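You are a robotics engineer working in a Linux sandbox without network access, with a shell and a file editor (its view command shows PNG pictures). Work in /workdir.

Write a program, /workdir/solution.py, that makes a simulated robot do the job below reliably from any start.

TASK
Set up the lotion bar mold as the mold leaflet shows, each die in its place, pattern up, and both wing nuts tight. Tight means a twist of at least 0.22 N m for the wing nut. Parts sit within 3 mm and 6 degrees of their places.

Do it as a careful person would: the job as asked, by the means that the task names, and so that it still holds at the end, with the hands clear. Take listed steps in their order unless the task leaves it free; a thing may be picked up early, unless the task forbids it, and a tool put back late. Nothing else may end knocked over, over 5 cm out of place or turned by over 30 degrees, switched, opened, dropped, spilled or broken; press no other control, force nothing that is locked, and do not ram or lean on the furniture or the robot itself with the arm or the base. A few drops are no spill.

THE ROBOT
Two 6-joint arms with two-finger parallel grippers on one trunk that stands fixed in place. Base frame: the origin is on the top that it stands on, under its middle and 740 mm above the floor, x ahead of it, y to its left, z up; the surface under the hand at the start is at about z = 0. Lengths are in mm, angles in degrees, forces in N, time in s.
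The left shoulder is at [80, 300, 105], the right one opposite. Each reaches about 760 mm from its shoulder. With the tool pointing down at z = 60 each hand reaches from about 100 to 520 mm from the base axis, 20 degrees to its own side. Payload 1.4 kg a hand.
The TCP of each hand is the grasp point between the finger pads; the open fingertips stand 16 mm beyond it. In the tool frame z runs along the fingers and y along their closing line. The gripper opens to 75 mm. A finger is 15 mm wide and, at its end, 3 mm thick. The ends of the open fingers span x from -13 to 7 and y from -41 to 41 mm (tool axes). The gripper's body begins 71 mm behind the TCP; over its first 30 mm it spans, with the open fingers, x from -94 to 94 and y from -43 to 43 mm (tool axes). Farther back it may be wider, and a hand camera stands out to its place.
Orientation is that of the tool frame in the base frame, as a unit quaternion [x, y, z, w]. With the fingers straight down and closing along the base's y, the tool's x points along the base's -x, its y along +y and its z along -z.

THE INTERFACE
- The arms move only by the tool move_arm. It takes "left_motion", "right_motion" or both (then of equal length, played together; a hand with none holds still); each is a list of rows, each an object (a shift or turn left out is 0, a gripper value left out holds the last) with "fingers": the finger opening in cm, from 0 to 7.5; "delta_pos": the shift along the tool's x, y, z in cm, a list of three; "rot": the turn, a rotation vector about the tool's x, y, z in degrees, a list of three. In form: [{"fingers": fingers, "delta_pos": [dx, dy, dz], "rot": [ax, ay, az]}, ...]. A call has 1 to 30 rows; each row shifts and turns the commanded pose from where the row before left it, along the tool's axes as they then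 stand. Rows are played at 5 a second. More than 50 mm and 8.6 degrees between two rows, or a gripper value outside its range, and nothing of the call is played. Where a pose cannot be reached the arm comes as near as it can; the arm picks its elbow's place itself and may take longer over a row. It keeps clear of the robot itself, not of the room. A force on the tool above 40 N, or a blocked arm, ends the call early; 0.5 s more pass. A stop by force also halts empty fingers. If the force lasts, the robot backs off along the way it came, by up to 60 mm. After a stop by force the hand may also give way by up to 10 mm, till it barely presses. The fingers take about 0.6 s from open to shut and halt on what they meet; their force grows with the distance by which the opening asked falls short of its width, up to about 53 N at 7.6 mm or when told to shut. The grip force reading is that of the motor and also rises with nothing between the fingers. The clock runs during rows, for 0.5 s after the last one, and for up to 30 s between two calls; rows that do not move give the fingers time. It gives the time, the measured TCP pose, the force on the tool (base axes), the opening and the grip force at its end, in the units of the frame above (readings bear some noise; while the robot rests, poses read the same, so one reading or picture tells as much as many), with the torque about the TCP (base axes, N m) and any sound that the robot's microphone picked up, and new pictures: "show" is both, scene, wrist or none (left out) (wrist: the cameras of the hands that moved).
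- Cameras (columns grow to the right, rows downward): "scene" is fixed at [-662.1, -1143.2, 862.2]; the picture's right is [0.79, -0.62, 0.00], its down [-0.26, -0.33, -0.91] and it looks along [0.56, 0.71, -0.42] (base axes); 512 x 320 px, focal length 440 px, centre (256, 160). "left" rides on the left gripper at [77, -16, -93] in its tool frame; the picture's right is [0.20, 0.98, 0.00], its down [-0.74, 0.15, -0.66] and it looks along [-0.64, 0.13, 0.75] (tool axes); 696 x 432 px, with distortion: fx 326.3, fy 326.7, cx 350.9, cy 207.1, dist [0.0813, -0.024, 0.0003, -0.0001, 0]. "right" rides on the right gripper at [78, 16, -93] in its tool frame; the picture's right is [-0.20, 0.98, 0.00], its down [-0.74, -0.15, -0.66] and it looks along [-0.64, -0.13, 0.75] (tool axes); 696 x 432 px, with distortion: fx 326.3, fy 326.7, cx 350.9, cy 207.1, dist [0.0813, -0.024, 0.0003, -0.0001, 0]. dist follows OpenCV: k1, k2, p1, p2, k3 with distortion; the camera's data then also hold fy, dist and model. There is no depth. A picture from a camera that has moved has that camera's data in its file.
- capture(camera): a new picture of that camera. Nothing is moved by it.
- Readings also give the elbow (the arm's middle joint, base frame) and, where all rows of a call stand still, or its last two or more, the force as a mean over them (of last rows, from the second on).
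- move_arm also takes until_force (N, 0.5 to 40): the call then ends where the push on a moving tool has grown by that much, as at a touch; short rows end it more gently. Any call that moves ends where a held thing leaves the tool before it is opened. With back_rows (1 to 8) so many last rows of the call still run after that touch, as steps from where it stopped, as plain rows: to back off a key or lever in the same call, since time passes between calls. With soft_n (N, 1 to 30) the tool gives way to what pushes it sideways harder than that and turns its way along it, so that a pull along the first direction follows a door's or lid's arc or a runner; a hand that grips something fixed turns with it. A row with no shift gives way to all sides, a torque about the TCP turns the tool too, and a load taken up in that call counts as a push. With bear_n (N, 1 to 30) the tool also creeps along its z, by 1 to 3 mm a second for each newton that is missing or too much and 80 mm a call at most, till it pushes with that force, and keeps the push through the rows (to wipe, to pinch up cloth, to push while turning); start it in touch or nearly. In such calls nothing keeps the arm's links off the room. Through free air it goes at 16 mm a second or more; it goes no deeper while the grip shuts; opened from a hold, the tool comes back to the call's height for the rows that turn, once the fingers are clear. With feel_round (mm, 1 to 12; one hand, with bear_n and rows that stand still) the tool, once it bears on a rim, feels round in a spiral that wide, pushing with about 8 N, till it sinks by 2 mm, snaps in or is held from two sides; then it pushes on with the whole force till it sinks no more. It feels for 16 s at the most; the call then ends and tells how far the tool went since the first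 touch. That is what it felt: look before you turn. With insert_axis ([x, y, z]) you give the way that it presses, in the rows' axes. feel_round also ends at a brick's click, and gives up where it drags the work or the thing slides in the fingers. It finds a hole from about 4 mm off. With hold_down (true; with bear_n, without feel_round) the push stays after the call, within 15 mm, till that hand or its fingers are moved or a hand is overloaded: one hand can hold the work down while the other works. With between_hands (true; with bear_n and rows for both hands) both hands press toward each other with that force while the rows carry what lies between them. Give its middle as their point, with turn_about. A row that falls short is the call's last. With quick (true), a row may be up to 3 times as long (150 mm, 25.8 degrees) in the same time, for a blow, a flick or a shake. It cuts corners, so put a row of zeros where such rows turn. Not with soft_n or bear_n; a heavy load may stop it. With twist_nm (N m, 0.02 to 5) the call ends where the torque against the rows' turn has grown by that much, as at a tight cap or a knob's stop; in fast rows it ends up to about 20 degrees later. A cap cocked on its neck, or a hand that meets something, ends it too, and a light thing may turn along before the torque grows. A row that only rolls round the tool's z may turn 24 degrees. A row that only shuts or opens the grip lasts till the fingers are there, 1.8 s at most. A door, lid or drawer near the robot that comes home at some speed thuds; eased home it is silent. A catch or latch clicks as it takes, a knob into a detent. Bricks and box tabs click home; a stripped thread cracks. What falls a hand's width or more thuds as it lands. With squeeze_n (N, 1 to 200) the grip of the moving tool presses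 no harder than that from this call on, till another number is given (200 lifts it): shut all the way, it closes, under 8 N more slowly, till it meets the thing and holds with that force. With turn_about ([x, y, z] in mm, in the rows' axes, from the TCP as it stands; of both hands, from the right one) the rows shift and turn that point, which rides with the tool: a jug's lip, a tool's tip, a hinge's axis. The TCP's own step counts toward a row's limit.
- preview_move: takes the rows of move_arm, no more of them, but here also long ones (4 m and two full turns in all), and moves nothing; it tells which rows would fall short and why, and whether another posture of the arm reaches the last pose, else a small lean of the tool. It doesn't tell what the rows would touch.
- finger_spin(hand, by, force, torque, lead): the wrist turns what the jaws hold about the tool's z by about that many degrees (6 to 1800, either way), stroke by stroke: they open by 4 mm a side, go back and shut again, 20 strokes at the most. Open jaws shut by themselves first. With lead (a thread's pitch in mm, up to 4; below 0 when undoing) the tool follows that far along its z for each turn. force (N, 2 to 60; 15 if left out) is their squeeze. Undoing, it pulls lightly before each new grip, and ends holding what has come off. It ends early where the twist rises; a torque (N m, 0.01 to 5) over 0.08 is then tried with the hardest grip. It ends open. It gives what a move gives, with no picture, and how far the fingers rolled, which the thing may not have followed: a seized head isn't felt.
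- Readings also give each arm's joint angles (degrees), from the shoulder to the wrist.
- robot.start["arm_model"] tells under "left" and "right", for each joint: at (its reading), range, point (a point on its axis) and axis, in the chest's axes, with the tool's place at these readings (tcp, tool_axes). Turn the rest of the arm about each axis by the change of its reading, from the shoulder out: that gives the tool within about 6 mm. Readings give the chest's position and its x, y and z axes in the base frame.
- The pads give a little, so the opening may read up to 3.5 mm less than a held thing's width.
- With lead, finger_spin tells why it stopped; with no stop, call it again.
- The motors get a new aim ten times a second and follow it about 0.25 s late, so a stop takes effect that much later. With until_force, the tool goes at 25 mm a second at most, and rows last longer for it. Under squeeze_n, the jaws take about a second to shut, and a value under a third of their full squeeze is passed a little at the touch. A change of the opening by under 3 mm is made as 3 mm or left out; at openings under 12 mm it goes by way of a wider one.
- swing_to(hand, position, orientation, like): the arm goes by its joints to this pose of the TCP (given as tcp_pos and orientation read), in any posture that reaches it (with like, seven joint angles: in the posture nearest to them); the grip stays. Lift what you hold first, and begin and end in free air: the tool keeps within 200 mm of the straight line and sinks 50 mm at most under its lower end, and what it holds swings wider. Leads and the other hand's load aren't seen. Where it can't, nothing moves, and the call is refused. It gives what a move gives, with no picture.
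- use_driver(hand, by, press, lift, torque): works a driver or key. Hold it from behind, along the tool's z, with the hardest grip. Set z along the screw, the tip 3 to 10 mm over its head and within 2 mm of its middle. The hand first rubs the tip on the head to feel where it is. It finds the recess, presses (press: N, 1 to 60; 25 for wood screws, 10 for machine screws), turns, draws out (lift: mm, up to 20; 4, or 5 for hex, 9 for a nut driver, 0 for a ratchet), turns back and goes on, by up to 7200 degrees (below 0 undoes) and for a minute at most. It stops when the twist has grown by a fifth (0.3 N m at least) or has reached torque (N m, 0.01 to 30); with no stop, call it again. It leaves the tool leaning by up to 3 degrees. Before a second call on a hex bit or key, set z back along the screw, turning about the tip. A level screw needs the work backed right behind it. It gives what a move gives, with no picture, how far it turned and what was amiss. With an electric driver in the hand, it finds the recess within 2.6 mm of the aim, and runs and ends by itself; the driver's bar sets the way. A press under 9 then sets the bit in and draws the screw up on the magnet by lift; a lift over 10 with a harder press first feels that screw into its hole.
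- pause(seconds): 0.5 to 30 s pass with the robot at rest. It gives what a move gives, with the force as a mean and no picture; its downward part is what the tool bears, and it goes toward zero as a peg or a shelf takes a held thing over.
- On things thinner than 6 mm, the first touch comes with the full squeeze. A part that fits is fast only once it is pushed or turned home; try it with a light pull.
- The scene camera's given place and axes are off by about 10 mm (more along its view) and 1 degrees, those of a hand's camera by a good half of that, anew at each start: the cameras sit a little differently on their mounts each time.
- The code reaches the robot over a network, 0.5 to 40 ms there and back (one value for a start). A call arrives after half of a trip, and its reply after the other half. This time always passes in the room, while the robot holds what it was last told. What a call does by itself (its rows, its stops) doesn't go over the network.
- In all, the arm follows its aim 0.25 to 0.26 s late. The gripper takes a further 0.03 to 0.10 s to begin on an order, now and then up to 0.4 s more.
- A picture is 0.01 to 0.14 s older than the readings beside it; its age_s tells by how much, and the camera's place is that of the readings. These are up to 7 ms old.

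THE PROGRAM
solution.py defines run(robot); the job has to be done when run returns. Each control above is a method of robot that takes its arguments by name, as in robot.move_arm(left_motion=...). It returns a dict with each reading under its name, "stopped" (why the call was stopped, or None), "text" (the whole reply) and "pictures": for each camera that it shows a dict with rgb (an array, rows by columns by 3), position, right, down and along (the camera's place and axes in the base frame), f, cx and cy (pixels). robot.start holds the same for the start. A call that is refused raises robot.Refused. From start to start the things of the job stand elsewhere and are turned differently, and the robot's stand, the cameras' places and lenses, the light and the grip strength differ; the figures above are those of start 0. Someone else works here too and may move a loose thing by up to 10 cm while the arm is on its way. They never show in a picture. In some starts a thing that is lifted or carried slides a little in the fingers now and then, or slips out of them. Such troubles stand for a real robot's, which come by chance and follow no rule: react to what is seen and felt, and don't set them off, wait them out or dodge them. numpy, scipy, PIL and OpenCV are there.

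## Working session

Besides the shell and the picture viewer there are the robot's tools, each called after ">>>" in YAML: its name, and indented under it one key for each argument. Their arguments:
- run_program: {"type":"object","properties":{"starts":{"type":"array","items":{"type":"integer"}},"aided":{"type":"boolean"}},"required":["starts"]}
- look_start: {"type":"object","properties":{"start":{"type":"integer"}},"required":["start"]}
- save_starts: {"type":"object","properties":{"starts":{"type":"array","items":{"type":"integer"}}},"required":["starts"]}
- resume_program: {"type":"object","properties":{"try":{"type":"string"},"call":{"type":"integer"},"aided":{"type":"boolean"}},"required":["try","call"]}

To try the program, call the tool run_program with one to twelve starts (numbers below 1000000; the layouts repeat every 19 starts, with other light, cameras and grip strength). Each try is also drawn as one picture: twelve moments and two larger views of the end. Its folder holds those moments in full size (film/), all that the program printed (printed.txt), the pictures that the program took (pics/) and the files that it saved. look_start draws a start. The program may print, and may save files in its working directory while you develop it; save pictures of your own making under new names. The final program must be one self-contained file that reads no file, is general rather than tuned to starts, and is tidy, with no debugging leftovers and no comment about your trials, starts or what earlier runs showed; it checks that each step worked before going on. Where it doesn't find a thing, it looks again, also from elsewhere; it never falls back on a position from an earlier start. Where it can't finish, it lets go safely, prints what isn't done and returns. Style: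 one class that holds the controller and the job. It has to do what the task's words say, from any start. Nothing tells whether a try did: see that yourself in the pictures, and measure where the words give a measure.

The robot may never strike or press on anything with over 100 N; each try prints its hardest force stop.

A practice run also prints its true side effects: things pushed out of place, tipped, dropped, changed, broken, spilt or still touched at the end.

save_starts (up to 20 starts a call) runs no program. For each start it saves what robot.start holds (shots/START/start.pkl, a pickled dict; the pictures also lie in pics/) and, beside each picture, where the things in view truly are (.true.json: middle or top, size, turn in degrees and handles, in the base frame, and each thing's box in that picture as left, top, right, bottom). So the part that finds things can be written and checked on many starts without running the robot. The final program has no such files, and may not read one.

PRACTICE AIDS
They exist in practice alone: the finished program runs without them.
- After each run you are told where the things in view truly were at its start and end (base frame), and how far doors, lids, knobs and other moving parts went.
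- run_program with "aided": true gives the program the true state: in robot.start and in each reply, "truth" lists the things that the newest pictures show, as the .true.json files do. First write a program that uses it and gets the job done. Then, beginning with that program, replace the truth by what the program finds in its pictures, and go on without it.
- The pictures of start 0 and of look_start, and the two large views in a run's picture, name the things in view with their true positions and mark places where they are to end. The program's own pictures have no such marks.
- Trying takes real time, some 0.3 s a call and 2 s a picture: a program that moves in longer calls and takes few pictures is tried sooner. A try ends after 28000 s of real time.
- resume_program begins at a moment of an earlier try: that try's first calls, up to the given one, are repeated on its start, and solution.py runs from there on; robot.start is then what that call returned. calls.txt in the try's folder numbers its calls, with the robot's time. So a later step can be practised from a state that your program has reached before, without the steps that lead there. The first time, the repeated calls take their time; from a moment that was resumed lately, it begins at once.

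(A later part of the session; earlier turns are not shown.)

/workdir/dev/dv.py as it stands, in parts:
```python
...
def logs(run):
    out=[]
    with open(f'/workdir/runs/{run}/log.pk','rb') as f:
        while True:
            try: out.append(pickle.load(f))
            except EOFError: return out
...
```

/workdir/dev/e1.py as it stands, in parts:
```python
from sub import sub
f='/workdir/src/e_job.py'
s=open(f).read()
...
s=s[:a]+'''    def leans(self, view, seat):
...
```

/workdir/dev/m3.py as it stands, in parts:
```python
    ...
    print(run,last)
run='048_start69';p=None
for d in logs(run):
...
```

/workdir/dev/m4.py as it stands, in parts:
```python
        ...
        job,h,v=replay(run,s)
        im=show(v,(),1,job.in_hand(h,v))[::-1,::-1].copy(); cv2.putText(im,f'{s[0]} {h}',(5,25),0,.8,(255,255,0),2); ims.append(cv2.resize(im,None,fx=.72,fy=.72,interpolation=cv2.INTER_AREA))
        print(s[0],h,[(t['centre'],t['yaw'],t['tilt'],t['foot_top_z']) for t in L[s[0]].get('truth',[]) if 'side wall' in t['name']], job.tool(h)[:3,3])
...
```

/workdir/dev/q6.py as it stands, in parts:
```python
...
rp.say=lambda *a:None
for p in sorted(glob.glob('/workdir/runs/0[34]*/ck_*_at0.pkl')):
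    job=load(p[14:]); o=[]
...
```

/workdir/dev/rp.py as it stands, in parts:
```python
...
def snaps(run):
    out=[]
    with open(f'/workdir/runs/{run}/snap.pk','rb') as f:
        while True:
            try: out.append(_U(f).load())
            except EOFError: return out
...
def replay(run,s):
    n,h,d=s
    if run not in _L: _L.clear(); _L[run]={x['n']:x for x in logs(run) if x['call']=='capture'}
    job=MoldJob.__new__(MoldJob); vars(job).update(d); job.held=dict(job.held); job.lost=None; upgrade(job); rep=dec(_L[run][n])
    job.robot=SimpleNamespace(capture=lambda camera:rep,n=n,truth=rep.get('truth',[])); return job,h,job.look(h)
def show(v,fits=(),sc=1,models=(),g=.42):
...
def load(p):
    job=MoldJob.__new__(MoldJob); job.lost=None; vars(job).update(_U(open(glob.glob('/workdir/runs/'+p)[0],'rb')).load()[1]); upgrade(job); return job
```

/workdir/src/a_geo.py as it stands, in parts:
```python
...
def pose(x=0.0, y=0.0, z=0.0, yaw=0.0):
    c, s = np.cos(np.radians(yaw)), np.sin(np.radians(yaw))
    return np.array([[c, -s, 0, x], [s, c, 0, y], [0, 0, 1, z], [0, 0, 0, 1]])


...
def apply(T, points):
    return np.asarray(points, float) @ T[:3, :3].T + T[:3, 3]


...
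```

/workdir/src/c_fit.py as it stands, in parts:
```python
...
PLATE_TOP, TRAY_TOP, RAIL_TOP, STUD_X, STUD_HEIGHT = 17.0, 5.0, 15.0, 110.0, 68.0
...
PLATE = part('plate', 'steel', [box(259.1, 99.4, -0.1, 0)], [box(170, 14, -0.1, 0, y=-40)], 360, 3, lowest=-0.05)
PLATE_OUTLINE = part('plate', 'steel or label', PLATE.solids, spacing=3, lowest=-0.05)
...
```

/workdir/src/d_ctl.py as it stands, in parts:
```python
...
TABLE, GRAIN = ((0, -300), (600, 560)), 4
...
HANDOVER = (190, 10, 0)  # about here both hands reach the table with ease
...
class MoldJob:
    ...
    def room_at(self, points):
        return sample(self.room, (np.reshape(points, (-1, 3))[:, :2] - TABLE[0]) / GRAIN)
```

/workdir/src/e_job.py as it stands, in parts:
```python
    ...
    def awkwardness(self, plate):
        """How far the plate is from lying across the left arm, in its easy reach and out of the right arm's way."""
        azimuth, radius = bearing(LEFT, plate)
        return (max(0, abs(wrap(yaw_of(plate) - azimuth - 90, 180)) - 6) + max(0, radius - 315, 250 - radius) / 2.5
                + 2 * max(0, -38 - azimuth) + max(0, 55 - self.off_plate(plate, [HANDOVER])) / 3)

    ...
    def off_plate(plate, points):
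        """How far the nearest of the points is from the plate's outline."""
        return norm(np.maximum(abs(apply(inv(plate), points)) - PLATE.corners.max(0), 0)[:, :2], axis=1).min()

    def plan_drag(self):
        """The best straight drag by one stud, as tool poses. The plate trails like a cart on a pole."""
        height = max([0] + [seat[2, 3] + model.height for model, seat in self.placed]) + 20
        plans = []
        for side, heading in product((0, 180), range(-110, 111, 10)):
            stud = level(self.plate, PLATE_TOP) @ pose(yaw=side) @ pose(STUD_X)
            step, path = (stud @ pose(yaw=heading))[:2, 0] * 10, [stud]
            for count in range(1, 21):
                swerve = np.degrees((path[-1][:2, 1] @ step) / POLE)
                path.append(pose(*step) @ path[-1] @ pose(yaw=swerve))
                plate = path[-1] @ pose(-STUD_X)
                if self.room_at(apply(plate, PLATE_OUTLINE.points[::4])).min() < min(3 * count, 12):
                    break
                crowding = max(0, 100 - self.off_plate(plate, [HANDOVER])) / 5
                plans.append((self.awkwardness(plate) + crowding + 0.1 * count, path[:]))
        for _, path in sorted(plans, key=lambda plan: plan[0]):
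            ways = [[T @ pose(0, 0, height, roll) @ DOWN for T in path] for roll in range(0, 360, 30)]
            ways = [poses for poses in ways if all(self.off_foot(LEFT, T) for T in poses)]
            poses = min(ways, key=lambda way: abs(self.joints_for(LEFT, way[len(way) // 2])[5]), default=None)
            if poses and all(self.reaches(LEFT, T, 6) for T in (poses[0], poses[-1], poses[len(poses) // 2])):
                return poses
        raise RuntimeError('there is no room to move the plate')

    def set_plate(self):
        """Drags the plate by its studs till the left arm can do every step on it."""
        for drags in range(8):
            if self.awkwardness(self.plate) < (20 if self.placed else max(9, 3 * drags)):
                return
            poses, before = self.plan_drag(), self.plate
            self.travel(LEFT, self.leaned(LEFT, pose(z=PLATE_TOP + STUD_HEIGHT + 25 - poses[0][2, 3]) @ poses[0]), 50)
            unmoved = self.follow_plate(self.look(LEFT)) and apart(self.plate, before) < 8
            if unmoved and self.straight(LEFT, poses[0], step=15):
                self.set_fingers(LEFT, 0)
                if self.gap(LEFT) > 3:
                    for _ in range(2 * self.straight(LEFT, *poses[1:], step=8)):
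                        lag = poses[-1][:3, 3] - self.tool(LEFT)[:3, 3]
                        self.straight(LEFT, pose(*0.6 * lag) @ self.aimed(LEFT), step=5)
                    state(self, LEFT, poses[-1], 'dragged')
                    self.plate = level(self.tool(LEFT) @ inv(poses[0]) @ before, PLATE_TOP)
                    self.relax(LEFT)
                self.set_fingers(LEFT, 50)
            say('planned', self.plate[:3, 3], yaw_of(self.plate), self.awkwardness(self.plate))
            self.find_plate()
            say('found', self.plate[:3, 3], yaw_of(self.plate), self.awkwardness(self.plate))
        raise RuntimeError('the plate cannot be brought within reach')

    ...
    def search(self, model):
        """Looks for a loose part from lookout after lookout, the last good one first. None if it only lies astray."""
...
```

View /workdir/g.png

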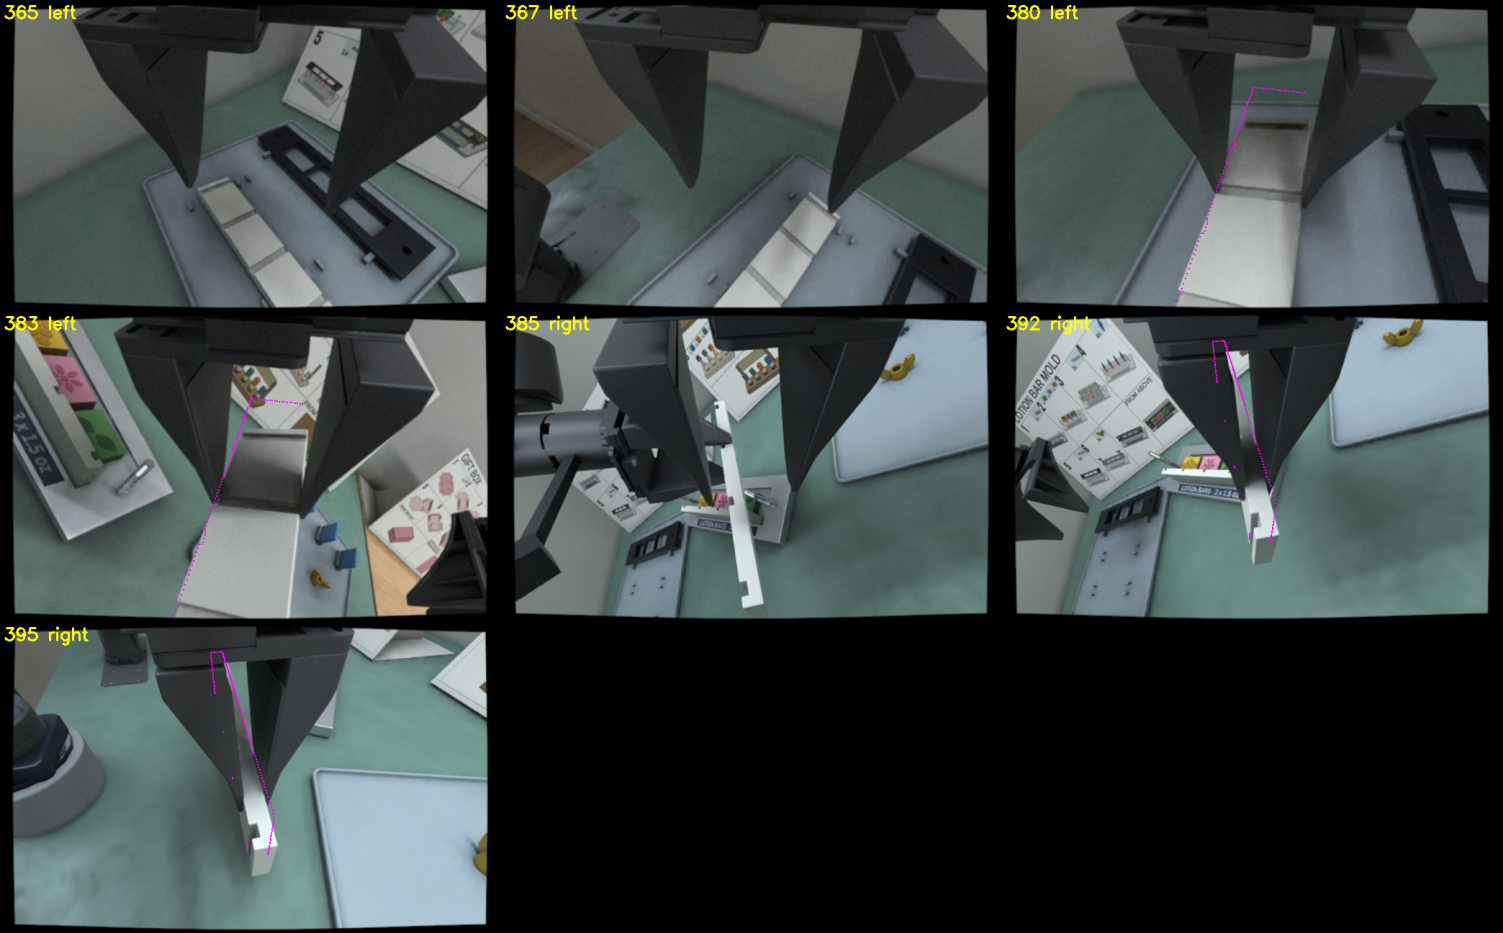

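```bash
cd /workdir/dev && python3 - <<'E'
from rp import *
for d in logs('048_start66'):
    if 603<=d['n']<=618:
        h='right' if 'right_motion' in d['kw'] or d['kw'].get('camera')=='right' else 'left'
        m=d['kw'].get(h+'_motion',[])
        print(d['n'],d['call'],h,d.get(h+'_tcp_pos'),d.get(h+'_contact_force'),d.get(h+'_finger_gap'),len(m),np.round(10*np.sum([r['delta_pos'] for r in m],0),1) if m else '',[(t['centre'],t['tilt'],t['foot_top_z']) for t in d.get('truth',[]) if 'divider' in t['name'] and abs(t['centre'][1]-20)<40], (d.get('stopped') or '')[:60])
E
cd ..; grep -h "^lowered" runs/04[158]_*/dev.txt | python3 -c "
import sys,re
for l in sys.stdin:
    v=re.findall(r'-?\d+\.?\d*',l)
    print(v[0],v[7],v[13],sep='/',end='  ')
"
```

```text
603 move_arm right [387.5, -35.6, 64.0] [-0.5, 0.2, -1.4] 5.1 3 [  0.2  -1.6 -19.1] [] 
604 capture right None None None 0  [] 
605 move_arm right [388.3, -34.3, 136.8] [-0.2, -1.2, -2.5] 5.1 3 [ -9.   -3.8 -72.5] [] 
606 move_arm right [203.1, 17.4, 143.0] [-2.0, -3.2, -3.5] 5.1 12 [107.5 161.  -25.4] [([190.0, 30.0, 120.0], 1, [100.0, 140.0])] 
607 move_arm right [202.1, 17.0, 96.4] [0.8, 2.0, 1.3] 5.1 2 [ 2.6  2.8 47.2] [([190.0, 29.0, 73.0], 1, [53.0, 94.0])] 
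608 capture right None None None 0  [([190.0, 29.0, 73.0], 1, [53.0, 93.0])] 
609 move_arm right [201.7, 16.3, 54.3] [0.8, 1.3, 0.3] 5.1 5 [ 2.2  2.4 40.8] [([190.0, 28.0, 31.0], 1, [11.0, 52.0])] 
610 move_arm right [203.6, 17.1, 55.6] [-0.2, -2.6, 0.0] 5.1 1 [-1.1 -1.3 -2. ] [([192.0, 29.0, 33.0], 1, [13.0, 53.0])] 
611 move_arm right [203.0, 16.5, 55.8] [0.3, 1.2, -1.3] 5.1 1 [ 0.4  0.3 -0.8] [([192.0, 28.0, 33.0], 1, [12.0, 53.0])] 
612 move_arm right [203.0, 16.9, 56.1] [-0.2, -1.3, -0.5] 5.1 1 [-0.4 -0.1 -0.6] [([193.0, 28.0, 33.0], 1, [13.0, 53.0])] 
613 move_arm right [202.4, 17.4, 54.4] [0.1, 0.0, 0.8] 5.1 2 [0.2 0.3 4. ] [([193.0, 28.0, 32.0], 1, [11.0, 52.0])] 
614 move_arm right [202.4, 17.0, 51.1] [0.2, 0.1, 0.8] 5.1 2 [0.2 0.2 3.8] [([192.0, 27.0, 28.0], 1, [8.0, 48.0])] 
615 move_arm right [202.3, 16.9, 51.6] [0.5, -1.0, -0.1] 5.1 1 [-0.1 -0.1 -2.3] [([192.0, 27.0, 28.0], 1, [8.0, 49.0])] 
616 move_arm right [202.2, 16.5, 51.8] [0.6, 0.0, -0.5] 27.0 2 [0. 0. 0.] [([196.0, 25.0, 20.0], 17, [0.0, 40.0])] 
617 move_arm right [201.8, 14.5, 77.7] [-0.8, -2.1, -1.8] 27.0 3 [  1.1  -1.4 -25.8] [([209.0, 20.0, 3.0], 90, [0.0, 6.0])] 
618 move_arm right [202.6, 15.2, 113.2] [-0.1, -2.6, -1.6] 27.0 2 [ -2.   -2.4 -36.4] [([209.0, 20.0, 3.0], 90, [0.0, 6.0])] 
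2.8/-0.92/0.3  3.1/-1.34/0.3  5.3/0.2/17.8  3.4/1.27/12.3  3.9/1.63/9.8  3.6/1.12/10.9  2.8/2.19/9.1  4.8/0.31/16.2  4.7/-0.07/16.2  4.1/-2.29/9.6  3.4/-1.68/10.5  4.0/-2.85/10.1  5.7/-0.42/16.3  4.0/-2.45/10.1  2.7/-0.83/8.2  4.9/-0.29/18.7  3.2/-2.41/5.7  3.2/-2.08/8.4  4.6/-3.53/13.7  4.9/-3.62/17.  3.8/-1.75/14.3  5.6/-0.73/15.3  2.9/-1.68/8.9  3.3/-1.48/7.3  2.8/-1.6/5.7  4.7/-2.96/4.3  3.5/-2.15/12.1  4.7/-0.88/16.7  3.9/-2.59/7.9  3.9/-2.16/8.4  3.2/-9.1/1.1  2.5/-1.56/5.3  3.6/-1.54/12.3  3.0/-1.52/14.8  5.1/-0.15/23.3  3.1/-1.58/8.4  3.5/-1.61/10.2  2.6/-4.72/0.3  4.9/-2.99/9.5  4.2/-2.94/9.1  4.1/-5.97/8.8  3.5/-5.45/7.9  3.3/-5.18/9.5  4.9/-2.74/12.  2.7/-4.33/4.5  2.6/-4.42/5.8  3.9/-2.85/10.5  2.5/-7.13/0.5  3.8/-1.79/10.4  3.5/-1.48/8.1  5.0/0.16/12.  3.8/1.49/10.7  5.1/0.4/12.5  3.8/-2.45/8.5  4.8/-1./15.2  4.6/-3.35/6.7  3.8/-1.86/7.6  3.2/-2.11/9.3  2.7/-0.88/8.3  3.1/-1.43/6.1  5.0/-0.36/12.8  3.8/-2.08/9.5  3.8/-2.16/7.6  5.5/0.22/12.8  3.6/-2.14/9.7  5.1/0.28/16.  5.1/-0.05/12.7  5.0/0.15/10.9  5.0/0.16/15.9  5.3/-0.24/12.9  3.0/-1.37/7.2  5.1/0.17/15.7  4.6/0.44/12.3  3.3/-1.56/7.4  3.4/-1.67/5.8  3.1/-0.91/3.  4.4/0.66/12.4  5.1/0.5/12.1  2.8/2.52/4.1  5.2/0.54/12.3  5.2/-0.12/13.6  5.5/-0.14/12.1  0.3/1.8/0.8  4.3/-0.29/3.9  5.1/0.17/14.  4.0/1.12/9.5  4.4/1.22/12.3  3.8/0.8/9.9  4.9/0.27/8.9  4.4/-0.8/8.3  2.7/-1.1/5.1  3.5/-5.35/6.3  4.3/-2.37/9.2  5.2/-3.3/13.7  3.8/-5.79/9.4  3.0/-5.08/7.1  5.5/-3.93/12.1  2.6/-8.4/-0.7  3.6/-3.68/8.2  5.1/0.26/14.4  2.6/-0.73/13.1  2.8/-1.4/5.  -0.7/2.24/0.6  5.2/0.28/14.3  5.5/2.65/13.3  3.3/2.05/8.4  3.4/1.67/6.4  5.0/-0.07/12.4  5.1/0.07/13.9  4.4/1.14/13.9  4.3/1.14/10.8  5.1/1.32/14.7  3.6/1.62/13.9  3.8/0.94/10.  4.2/1.33/11.3  4.5/0.65/8.5  4.8/0.99/13.7  5.1/0.41/10.8  3.8/-1.72/6.6  3.3/-1.51/5.2  4.8/0.63/10.7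  5.5/0.08/10.4  3.5/-1.71/6.5  5.3/0.15/11.2  3.7/-2.11/2.2  5.4/-0.21/16.4  2.8/-0.65/5.8  2.8/-1.98/7.6  3.4/-1.45/8.  3.5/-2.35/5.9  2.6/-1.1/5.9  5.1/0.04/14.5  2.6/-1.03/9.2  5.1/0.85/14.5  3.5/-2.14/6.7  3.7/-2.38/7.5  5.4/-0.01/15.4  4.8/0.43/14.6  5.4/-0.27/15.5  5.0/0.17/10.1  4.7/-0.29/12.8  3.5/0.84/8.6  3.1/-0.46/2.3  5.2/-0.45/13.4  5.4/-0.55/16.  4.6/1.31/10.5  4.3/1.18/12.4  4.0/1.59/7.8  3.0/1.65/10.  4.2/1.05/9.3  2.8/1.4/6.1  4.4/1.35/12.1  2.5/-0.43/5.3  4.8/-0.01/13.5  3.4/-1.42/6.1  3.3/-1.65/8.1  3.7/-1.72/6.8  5.0/-0.7/12.8  5.6/-0.14/13.1  4.3/0.64/10.5  2.7/-9.1/0.  3.4/-1.81/9.2  5.2/-0.82/15.4  3.3/-2./7.4  3.8/1.16/8.4  4.9/0.6/11.4  3.7/2.14/6.5  2.9/-1.63/1.3  4.7/0.99/12.1  4.4/1.22/13.4  4.3/0.75/11.1  5.0/0.16/11.  4.7/0.13/7.7  4.3/-0.08/14.6  3.9/-2.12/10.7  0.7/1.94/1.1  -0.3/2.01/-0.3  2.7/2.93/6.5  5.1/-0.12/12.1  2.6/-1.11/6.  3.0/-1.58/10.4  5.2/-0.65/15.8  5.5/0.11/10.7  2.8/-1.13/2.3  2.8/-1.08/11.6  3.0/-1.27/4.7  2.6/-0.97/5.4  2.7/-0.05/7.  3.6/1.41/7.5  3.0/0.64/8.3  4.4/1.18/9.  4.9/-1.27/13.3  3.1/-1.49/6.7  4.8/0.52/17.2  5.0/0.42/13.2  4.1/-2.21/13.3  3.5/0.45/12.7  4.7/0.31/15.7  4.7/0.25/10.8  5.2/0.29/15.  2.7/-1.03/10.  2.5/-8.83/1.2  2.7/-0.86/6.6  5.4/0.02/12.3  5.4/0.12/15.2  3.5/0.77/9.  4.2/0.9/10.7  3.9/0.79/11.3  4.5/0.6/12.6  3.4/-1.66/11.3  2.9/-1.22/9.7  3.5/-1.93/6.6  3.2/-1.23/8.5  4.9/0.59/12.3  4.9/0.56/11.6  4.6/0.51/10.3  5.2/0.04/12.8  3.6/-1.87/9.1  3.5/-1.66/5.7  5.5/-0.65/9.8  5.6/-0.54/12.6  2.7/-0.98/7.9  5.3/0.72/11.8  3.6/0.69/10.8  5.7/0.09/16.4  4.0/1.03/13.1  3.2/-1.16/8.3  2.8/-1.53/5.9  3.4/-1.46/7.3  4.3/-2.98/13.5  3.1/-1.46/6.7  3.0/-10.32/20.7  2.8/-5.07/8.4  2.7/2.81/3.5  1.1/0.86/0.6  3.4/-5.51/8.5  3.3/-1.9/7.2  2.9/-1.8/5.7  3.2/-2./7.4  3.5/-1.43/9.  3.1/-1.16/6.6  3.5/-2.24/5.3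  3.9/-2.42/7.  3.3/-2.27/6.8  4.6/-2.94/11.2  2.9/-3.03/10.3  3.3/-5.65/7.  2.5/-0.54/3.9  3.0/-2.71/7.4  2.8/-8.58/0.8  2.4/0.31/9.1  3.7/-0.57/3.  4.4/-1.02/12.2  3.9/-0.6/4.8  3.3/-1.52/7.4  3.6/-2.33/7.8  3.7/-2.28/6.8  5.1/0.15/9.9  5.2/0.18/11.  5.0/0.46/10.  4.4/1.18/7.9  3.2/2.01/11.8  2.6/2.13/7.9  4.1/1.19/8.8  5.2/-0.01/11.  2.8/-0.56/4.7  5.1/-3.45/13.8  4.9/-3.27/13.3  5.5/-3.5/14.7  3.0/-3.11/9.7  3.2/-12.6/10.6  2.9/-12.98/16.9  4.1/-9.63/11.2  3.4/-5.62/8.3  2.9/-5.18/6.6  3.9/-6.12/9.9  5.0/-3.77/13.6  4.6/-3.17/10.  3.2/-5.53/7.  4.1/-2.53/6.8  2.7/-2.08/8.4  3.9/-1.82/11.5  3.0/-2.13/4.1  4.1/-2.51/10.  3.7/-2.09/8.3  4.4/-3.21/10.3  4.2/-2.91/5.7  
```

```bash
cd /workdir/dev && cat > q8.py <<'E'
from rp import *
import re
rows=[]
for run in sorted(os.path.basename(p) for p in glob.glob('/workdir/runs/048_*'))+sorted(os.path.basename(p) for p in glob.glob('/workdir/runs/045_*'))[:6]:
    ends=[(int(re.search(r' n (\d+)',l)[1]),float(re.findall(r'-?\d+\.?\d*',l)[7])) for l in open(f'/workdir/runs/{run}/dev.txt') if l.startswith('lowered')]
    L={}
    for d in logs(run): d.pop('pictures',None); d.pop('truth',None); L[d['n']]=d
    for n,h in ends:
        hand='right' if 'right_motion' in L[n]['kw'] else 'left'; seq=[]
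        while True:
            m=L[n]['kw'].get(hand+'_motion'); s=10*np.sum([r['delta_pos'] for r in m],0)
            seq.append((norm(s)*np.sign(s[2]),norm(s)+L[n][hand+'_tcp_pos'][2]-L[n-1][hand+'_tcp_pos'][2],L[n][hand+'_contact_force'][2]))
            if abs(norm(s)-4)<.12 and len(m)==2 or len(seq)>6: break
            n-=1
        seq=seq[::-1]
        rows.append((run,hand,h,seq))
for r in rows[::2]: print(r[1][0],r[2],' '.join(f'{b:.1f}({c:.0f})' for a,b,c in r[3]))
E
python3 q8.py
```

```text
r -1.08 -0.3(0) 0.9(2) 0.1(0) 2.2(12)
r -0.97 -0.1(-0) 0.7(1) -0.6(2) 2.7(5)
r 1.41 0.1(1) -0.3(1) -0.0(-1) 0.8(0) 3.1(8)
r 1.18 2.3(1) -0.1(1) -0.4(2) -0.6(1) 3.2(9)
r -1.49 0.9(0) 0.3(0) 0.4(-0) 1.5(7)
r 0.42 1.2(-0) -0.5(0) 0.2(1) 1.3(5) 2.9(13)
r 0.45 1.1(-0) -0.5(-0) -0.0(0) -0.1(0) 3.0(13)
r 0.25 1.2(1) 0.5(-0) -0.4(1) 0.3(0) 3.1(11)
r -1.03 0.9(1) -0.1(0) -0.0(0) 1.9(10)
r -0.86 0.0(1) 0.0(0) 0.2(0) 2.5(7)
r 0.12 -0.6(2) 0.5(1) 0.3(-0) 1.9(9) 3.3(15)
r 0.9 0.5(0) 0.0(1) 0.1(1) 0.9(4) 2.7(11)
r 0.6 0.0(0) -0.1(1) 1.0(0) 0.7(7) 2.9(13)
r -1.22 -0.3(-1) 0.8(1) -0.4(0) 2.8(10)
r -1.23 -0.2(-0) 0.9(0) -0.8(3) 3.3(8)
r 0.56 1.0(1) 0.7(-0) -0.5(1) 0.3(5) 3.4(12)
r 0.04 0.4(1) 0.1(1) -0.2(2) 2.1(6) 2.8(13)
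r -1.66 0.5(1) -0.2(-0) 0.7(-0) 2.5(6)
r -0.54 0.2(0) 0.6(2) 1.3(1) 0.3(3) 3.2(13)
r 0.72 0.6(0) 0.1(0) -0.6(1) 2.3(6) 2.9(12)
r 0.09 0.5(0) 0.9(0) 0.4(0) 0.6(7) 3.3(16)
r -1.16 2.3(1) -1.0(1) -0.5(1) 2.4(8)
r -1.46 1.5(0) 0.2(1) 0.2(2) 1.6(7)
r -1.46 1.3(0) -0.1(1) 0.2(0) 1.8(7)
l -5.07 0.9(0) 0.1(1) -0.0(2) 1.8(8)
l 0.86 0.5(0) 1.2(0) -0.9(-0) 0.1(0) -0.2(1) 0.4(1)
r -1.9 0.9(1) 0.7(0) -0.3(1) 2.0(7)
r -2.0 1.0(0) -0.7(1) 0.7(1) 2.2(7)
r -1.16 1.4(0) -0.3(1) -0.7(0) 2.7(7)
r -2.42 1.2(1) -0.1(1) 0.9(1) 2.0(7)
r -2.94 -0.2(2) 0.5(0) 1.2(2) 3.1(11)
r -5.65 1.3(0) 0.2(4) 1.6(7)
r -2.71 0.1(1) 0.7(1) 0.2(1) 2.1(7)
l 0.31 0.8(0) -0.3(2) 0.1(1) 0.7(1) -0.2(1) 1.3(9)
l -1.02 0.7(0) 0.0(0) -0.9(1) 0.7(4) 1.9(6) 2.0(12)
r -1.52 1.2(1) 0.8(0) -1.3(-0) 2.6(7)
r -2.28 0.3(0) 1.1(-0) -0.3(1) 2.6(7)
r 0.18 0.4(1) 0.1(-0) -0.2(1) 1.5(6) 3.4(11)
r 1.18 0.7(-1) 0.1(0) 0.2(1) 0.4(1) 3.0(8)
r 2.13 -0.0(1) -0.4(1) 0.9(1) -0.5(0) 2.6(8)
r -0.01 1.1(1) -0.3(0) 0.5(1) 1.0(2) 3.0(11)
r -3.45 0.9(1) -0.3(2) 1.6(5) 3.0(14)
r -3.5 1.0(1) -0.9(-0) 2.2(8) 3.2(15)
r -12.6 3.2(11)
r -9.63 1.7(4) 2.5(11)
r -5.18 0.8(0) 0.8(2) 1.4(7)
r -3.77 0.1(-1) 0.6(0) 1.4(6) 3.0(14)
r -5.53 0.6(-1) -0.1(0) 2.7(7)
r -2.08 0.2(1) -0.5(1) 0.1(1) 2.9(8)
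r -2.13 0.7(1) 0.4(-0) 1.1(1) 0.8(4)
r -2.09 0.6(1) -0.0(1) 1.1(0) 2.0(8)
r -2.91 1.4(1) 0.3(0) 0.1(0) 2.4(6)
r -2.37 0.8(1) -0.3(1) 0.7(1) 3.1(9)
r -5.79 0.3(-2) 0.4(2) 3.1(9)
r -3.93 0.9(1) 0.4(0) 1.0(5) 3.2(12)
r -3.68 0.4(0) -0.1(1) -0.1(1) 3.4(8)
r -0.73 -1.7(0) -0.3(-1) 1.4(3) 3.3(13)
l 2.24 0.7(1) -0.0(0) -0.4(1) -0.3(1) -0.2(1) -0.5(1)
r 2.65 1.2(0) -0.0(1) 0.1(-0) -0.7(0) 1.9(6) 3.1(13)
r 1.67 1.5(1) -1.0(1) -0.2(1) 1.4(0) 1.8(6)
r 0.07 0.3(1) 0.7(1) -0.9(0) 2.1(7) 3.0(14)
r 1.14 0.8(0) 0.1(-1) 0.4(1) -0.0(3) 3.0(11)
r 1.62 0.2(1) -0.5(1) -0.1(0) 1.1(4) 2.9(14)
r 1.33 -0.1(2) 0.9(1) 0.4(1) -0.3(2) 3.3(11)
r 0.99 1.3(-0) -0.9(-0) 0.8(-0) 0.5(5) 3.1(14)
r -1.72 1.6(0) 0.2(0) -0.2(0) 2.2(7)
r 0.63 1.1(1) -0.8(1) 0.6(2) 0.9(1) 3.0(11)
r -1.71 0.2(-1) 0.8(1) -0.2(0) 2.7(6)
r -2.11 2.0(0) -1.0(-0) 1.1(1) 1.6(2)
l -0.65 -0.4(2) 0.4(0) 0.7(-0) 2.1(6)
```

```bash
cd /workdir/dev && python3 - <<'E'
from rp import *
last={}
for d in logs('048_start69'):
    if 66<=d['n']<=84:
        h='left'
        print(d['n'],d['call'],d.get(h+'_tcp_pos'),d.get(h+'_contact_force'),d.get(h+'_finger_gap'),[(t['name'],t['centre'],t['yaw'],t.get('size')) for t in d.get('truth',[]) if 'plate' in t['name'] or 'tray' in t['name']])
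E
grep -n "planned\|found\|dragged" ../runs/048_start69/dev.txt | head; ls ../runs/048_start69/ | head -30
python3 - <<'E'
from rp import *
run='048_start69';ims=[]
for s in snaps(run):
    if 68<=s[0]<=82:
        job,h,v=replay(run,s)
        im=show(v,(),1,[(PLATE,job.plate)])[::-1,::-1].copy(); cv2.putText(im,f'{s[0]} {h}',(5,25),0,.8,(255,255,0),2); ims.append(im)
job=load(run+'/ck_*_at0.pkl')
r=cv2.resize(np.clip(job.room*4,0,255).astype(np.uint8),None,fx=2,fy=2,interpolation=cv2.INTER_NEAREST)
r=np.dstack([r]*3)
for p in apply(job.plate,PLATE.points): cv2.circle(r,((p[:2]-TABLE[0])/2).astype(int).tolist(),1,(255,0,0),-1)
r=r.transpose(1,0,2)[::-1,::-1]
im=np.zeros_like(ims[0]); im[:r.shape[0],:r.shape[1]]=r; ims.append(im)
ims+=[0*ims[0]]*(-len(ims)%2)
cv2.imwrite('/workdir/g.png',np.vstack([np.hstack(ims[k:k+2]) for k in range(0,len(ims),2)])[...,::-1])
E
```

```text
66 move_arm [386.7, 268.3, 176.0] [3.1, -0.2, 2.7] 74.9 [('mold plate', [371.0, 174.0, 43.0], -164.0, [260.0, 100.0, 85.0]), ('mold die tray', [345.0, -104.0, 7.0], -99.0, [290.0, 270.0, 13.0]), ('mold wall tray', [324.0, 564.0, 8.0], -117.0, [290.0, 270.0, 15.0])]
67 capture None None None [('mold plate', [371.0, 174.0, 43.0], -164.0, [260.0, 100.0, 85.0]), ('mold die tray', [345.0, -104.0, 7.0], -99.0, [290.0, 270.0, 13.0]), ('mold wall tray', [324.0, 564.0, 8.0], -117.0, [290.0, 270.0, 15.0])]
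68 move_arm [475.8, 203.0, 116.0] [-7.0, 2.3, -2.6] 49.9 [('mold plate', [371.0, 174.0, 43.0], -164.0, [260.0, 100.0, 85.0]), ('mold die tray', [345.0, -104.0, 7.0], -99.0, [290.0, 270.0, 13.0]), ('mold wall tray', [324.0, 564.0, 8.0], -117.0, [290.0, 270.0, 15.0])]
69 move_arm [475.0, 203.8, 108.0] [6.0, -1.5, 2.5] 49.9 [('mold plate', [371.0, 174.0, 43.0], -164.0, [260.0, 100.0, 85.0]), ('mold die tray', [345.0, -104.0, 7.0], -99.0, [290.0, 270.0, 13.0]), ('mold wall tray', [324.0, 564.0, 8.0], -117.0, [290.0, 270.0, 15.0])]
70 capture None None None [('mold plate', [371.0, 174.0, 43.0], -164.0, [260.0, 100.0, 85.0]), ('mold die tray', [345.0, -104.0, 7.0], -99.0, [290.0, 270.0, 13.0]), ('mold wall tray', [324.0, 564.0, 8.0], -117.0, [290.0, 270.0, 15.0])]
71 move_arm [473.2, 204.4, 36.2] [-4.3, 0.7, -0.8] 49.9 [('mold plate', [371.0, 174.0, 43.0], -164.0, [260.0, 100.0, 85.0]), ('mold die tray', [345.0, -104.0, 7.0], -99.0, [290.0, 270.0, 13.0]), ('mold wall tray', [324.0, 564.0, 8.0], -117.0, [290.0, 270.0, 15.0])]
72 move_arm [474.1, 204.0, 36.0] [-1.1, -0.2, 0.3] 7.8 [('mold plate', [371.0, 174.0, 43.0], -164.0, [260.0, 100.0, 85.0]), ('mold die tray', [345.0, -104.0, 7.0], -99.0, [290.0, 270.0, 13.0]), ('mold wall tray', [324.0, 564.0, 8.0], -117.0, [290.0, 270.0, 15.0])]
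73 move_arm [409.0, 323.2, 33.5] [6.4, -3.4, 1.6] 7.8 [('mold plate', [345.0, 238.0, 43.0], -131.0, [260.0, 100.0, 85.0]), ('mold die tray', [345.0, -104.0, 7.0], -99.0, [290.0, 270.0, 13.0]), ('mold wall tray', [324.0, 564.0, 8.0], -117.0, [290.0, 270.0, 15.0])]
74 move_arm [398.9, 335.2, 34.4] [8.3, -7.6, 2.2] 7.8 [('mold plate', [340.0, 245.0, 43.0], -128.0, [260.0, 100.0, 85.0]), ('mold wall tray', [324.0, 564.0, 8.0], -117.0, [290.0, 270.0, 15.0]), ('mold die tray', [345.0, -104.0, 7.0], -99.0, [290.0, 270.0, 13.0])]
75 move_arm [395.3, 338.4, 35.6] [10.6, -6.6, 2.5] 7.8 [('mold plate', [338.0, 248.0, 45.0], -127.0, [260.0, 100.0, 85.0]), ('mold wall tray', [322.0, 566.0, 8.0], -118.0, [290.0, 270.0, 15.0]), ('mold die tray', [345.0, -104.0, 7.0], -99.0, [290.0, 270.0, 13.0])]
76 move_arm [376.7, 352.4, 34.0] [8.3, -0.4, -2.5] 7.8 [('mold plate', [330.0, 256.0, 43.0], -120.0, [260.0, 100.0, 85.0]), ('mold wall tray', [315.0, 583.0, 8.0], -123.0, [290.0, 270.0, 15.0]), ('mold die tray', [345.0, -104.0, 7.0], -99.0, [290.0, 270.0, 13.0])]
77 move_arm [379.4, 351.9, 33.4] [0.8, 0.2, 2.3] 7.8 [('mold plate', [330.0, 256.0, 43.0], -120.0, [260.0, 100.0, 85.0]), ('mold wall tray', [315.0, 583.0, 8.0], -123.0, [290.0, 270.0, 15.0]), ('mold die tray', [345.0, -104.0, 7.0], -99.0, [290.0, 270.0, 13.0])]
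78 move_arm [378.6, 357.0, 34.0] [3.6, 2.2, 5.6] 49.9 [('mold plate', [330.0, 256.0, 43.0], -120.0, [260.0, 100.0, 85.0]), ('mold wall tray', [315.0, 583.0, 8.0], -123.0, [290.0, 270.0, 15.0]), ('mold die tray', [345.0, -104.0, 7.0], -99.0, [290.0, 270.0, 13.0])]
79 move_arm [376.9, 351.9, 114.5] [-3.4, 0.2, -3.3] 50.2 [('mold plate', [330.0, 256.0, 43.0], -120.0, [260.0, 100.0, 85.0]), ('mold die tray', [345.0, -104.0, 7.0], -99.0, [290.0, 270.0, 13.0]), ('mold wall tray', [315.0, 583.0, 8.0], -123.0, [290.0, 270.0, 15.0])]
80 move_arm [306.7, 257.7, 148.5] [2.6, -0.4, 1.3] 50.2 [('mold plate', [330.0, 256.0, 43.0], -120.0, [260.0, 100.0, 85.0]), ('mold die tray', [345.0, -104.0, 7.0], -99.0, [290.0, 270.0, 13.0]), ('mold wall tray', [315.0, 583.0, 8.0], -123.0, [290.0, 270.0, 15.0])]
81 capture None None None [('mold plate', [330.0, 256.0, 43.0], -120.0, [260.0, 100.0, 85.0]), ('mold die tray', [345.0, -104.0, 7.0], -99.0, [290.0, 270.0, 13.0]), ('mold wall tray', [315.0, 583.0, 8.0], -123.0, [290.0, 270.0, 15.0])]
82 move_arm [274.2, 156.6, 116.3] [-0.1, 0.5, -0.4] 50.2 [('mold plate', [330.0, 256.0, 43.0], -120.0, [260.0, 100.0, 85.0]), ('mold die tray', [345.0, -104.0, 7.0], -99.0, [290.0, 270.0, 13.0]), ('mold wall tray', [315.0, 583.0, 8.0], -123.0, [290.0, 270.0, 15.0])]
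83 move_arm [273.2, 156.7, 109.0] [1.2, -0.7, 0.9] 50.2 [('mold plate', [330.0, 256.0, 43.0], -120.0, [260.0, 100.0, 85.0]), ('mold die tray', [345.0, -104.0, 7.0], -99.0, [290.0, 270.0, 13.0]), ('mold wall tray', [315.0, 583.0, 8.0], -123.0, [290.0, 270.0, 15.0])]
84 capture None None None [('mold plate', [330.0, 256.0, 43.0], -120.0, [260.0, 100.0, 85.0]), ('mold die tray', [345.0, -104.0, 7.0], -99.0, [290.0, 270.0, 13.0]), ('mold wall tray', [315.0, 583.0, 8.0], -123.0, [290.0, 270.0, 15.0])]
7:dragged n 76 pos [369.49 352.73  34.02] lag [ 0.49  8.22  2.98 -0.25 -5.9  -0.43] F [ 8.3 -0.4 -2.5] M [-0.1   0.06  0.09] gap 7.8 49.8 
8:planned [317.38 257.27  17.  ] -119.54741159747499 14.120735665581492
10:found [322.7  257.59  16.38] -120.24693169604618 15.077087586633468
12:dragged n 89 pos [264.58 114.08  36.43] lag [ 2.69 -1.14  0.57 -0.23  3.19  0.74] F [-1.   6.9  0.1] M [-0.29  0.37  0.04] gap 7.8 50.0 
13:planned [310.25 214.8   17.  ] -114.88907709033563 0.08731457349608718
15:found [321.51 210.94  16.41] -122.54645049815504 7.738846860749646
calls.txt
ck_138_got0.pkl
ck_158_at1.pkl
ck_203_got1.pkl
ck_223_at2.pkl
ck_240_got2.pkl
ck_260_at3.pkl
ck_280_got3.pkl
ck_307_at4.pkl
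ck_331_got4.pkl
ck_353_at5.pkl
ck_395_got5.pkl
ck_415_at6.pkl
ck_462_got6.pkl
ck_482_at7.pkl
ck_526_got7.pkl
ck_546_at8.pkl
ck_592_got8.pkl
ck_612_at9.pkl
ck_627_got9.pkl
ck_646_at10.pkl
ck_67_at0.pkl
ck_692_got10.pkl
ck_762_at11.pkl
ck_806_got11.pkl
ck_877_clamp.pkl
dev.txt
film
film.png
log.pk
```

View /workdir/g.png

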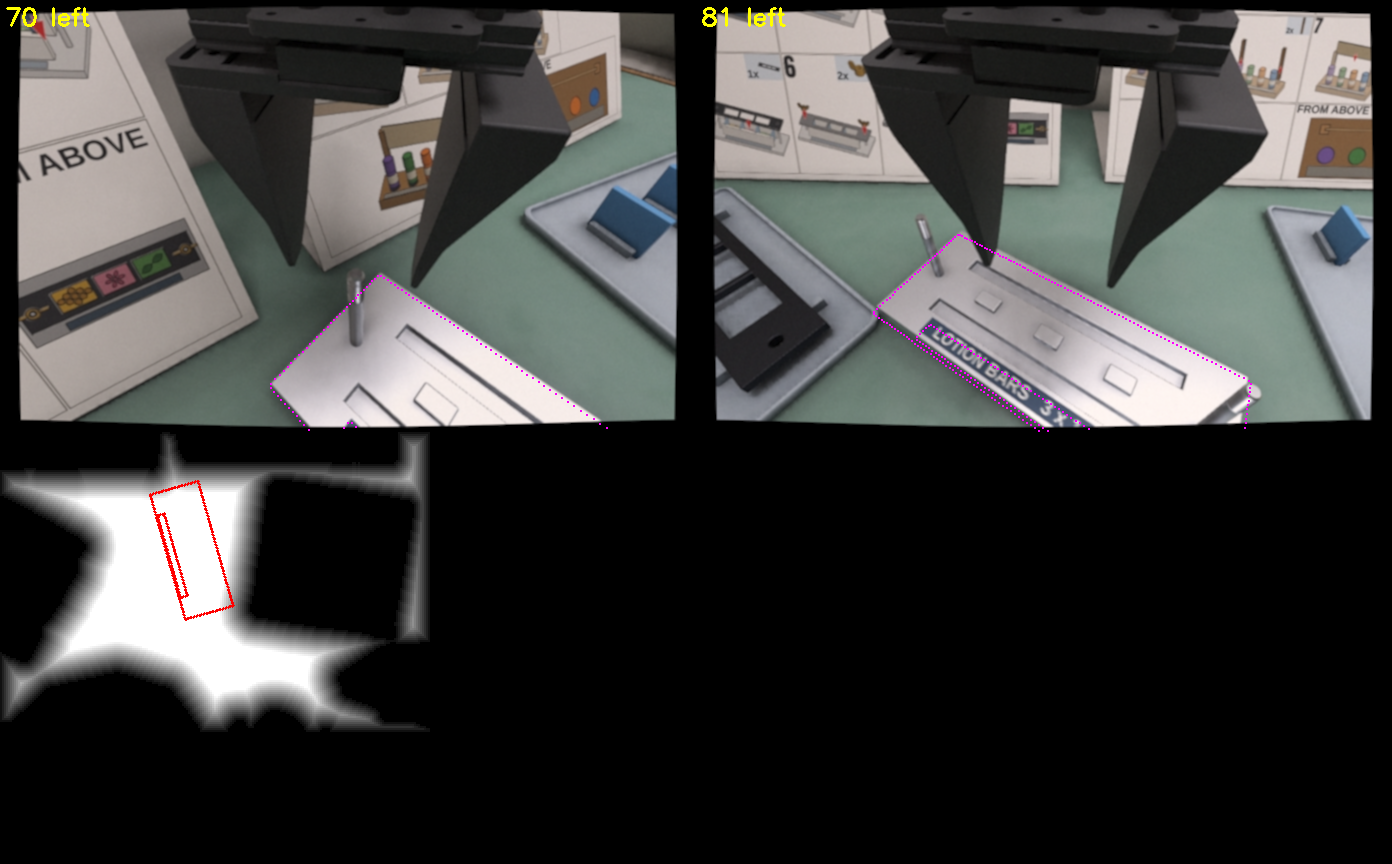

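```bash
cd /workdir/dev && cat > q9.py <<'E'
from rp import *
import rp,inspect,textwrap
src=open('/workdir/src/e_job.py').read()
a=src.index('    def plan_drag'); b=src.index('    def set_plate')
base=textwrap.dedent(src[a:b])
def variant(cap,soft):
    s=base.replace('min(3 * count, 12)',f'min(3 * count, {cap})').replace('crowding = max(0, 100 - self.off_plate(plate, [HANDOVER])) / 5',f'crowding = max(0, 100 - self.off_plate(plate, [HANDOVER])) / 5 + {soft}*max(0,35-self.room_at(apply(plate, PLATE_OUTLINE.points[::4])).min())')
    s=s.replace('return poses','return poses,path')
    g=dict(globals()); exec(s,g); return g['plan_drag']
V=[variant(12,0),variant(22,0),variant(12,.4),variant(18,.3)]
seen=set()
for p in sorted(glob.glob('/workdir/runs/04[0158]_*/ck_*_at0.pkl'))[::-1]:
    st=int(p.split('start')[1].split('/')[0])
    if st%19 in seen: continue
    seen.add(st%19); out=[]
    for f in V:
        job=load(p[len('/workdir/runs/'):]); rooms=[]
        try:
            for drags in range(8):
                if job.awkwardness(job.plate)<max(9,3*drags): break
                poses,path=f(job); job.plate=path[-1]@pose(-STUD_X)
                rooms.append(int(min(job.room_at(apply(T@pose(-STUD_X),PLATE_OUTLINE.points)).min() for T in path[len(path)//2:])))
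            out.append(f'{rooms} {job.awkwardness(job.plate):.0f}')
        except RuntimeError as e: out.append('FAIL')
    print(st%19,st,*[o.ljust(26) for o in out])
E
python3 q9.py
```

```text
12 69 [15, 28] 0                 [22, 20] 0                 [29, 31] 0                 [29, 31] 0                
11 68 [29, 14] 1                 [29, 17] 3                 [29, 14] 1                 [29, 17] 3                
10 67 [26] 0                     [26] 0                     [33] 0                     [33] 0                    
9 66 [11, 11] 0                 [23, 23] 0                 [29, 29] 2                 [16, 22] 0                
4 61 [9] 7                      [26] 6                     [30] 9                     [26] 6                    
3 60 [12] 8                     [22, 24] 1                 [12] 8                     [18, 23] 0                
1 58 [] 7                       [] 7                       [] 7                       [] 7                      
0 57 [64, 67] 0                 [64, 67] 0                 [64, 67] 0                 [64, 67] 0                
14 52 [16] 0                     [21] 2                     [16] 0                     [16] 0                    
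13 51 [12, 18] 6                 [24, 21] 7                 [31, 28] 4                 [18, 24, 28] 0            
8 65 [10] 8                     [17, 15] 1                 [10] 8                     [17, 15] 1                
7 64 [16] 0                     [23] 1                     [32] 1                     [32] 1                    
6 63 [9, 11] 1                  [18, 18] 1                 [9, 13] 1                  [14, 18] 1                
5 62 [11] 6                     [11] 6                     [11] 6                     [11] 6                    
2 59 [12, 14, 18, 15] 11        [54, 29, 24, 9] 0          [54, 40, 34, 17] 2         [54, 29, 24, 17] 3        
18 56 [9, 3, 5, 4] 6             [9, 3, 5, 4] 6             [12, 12, 6] 5              [12, 12, 6] 5             
17 55 [13, 22] 0                 [25, 16] 0                 [31, 34] 2                 [20, 30] 0                
16 54 [15, 15] 8                 [25, 24, 6] 5              [35, 30, 16] 4             [35, 30, 8] 1             
15 53 [13, 13] 0                 [19, 15] 0                 [13, 14] 0                 [19, 20] 0                
```

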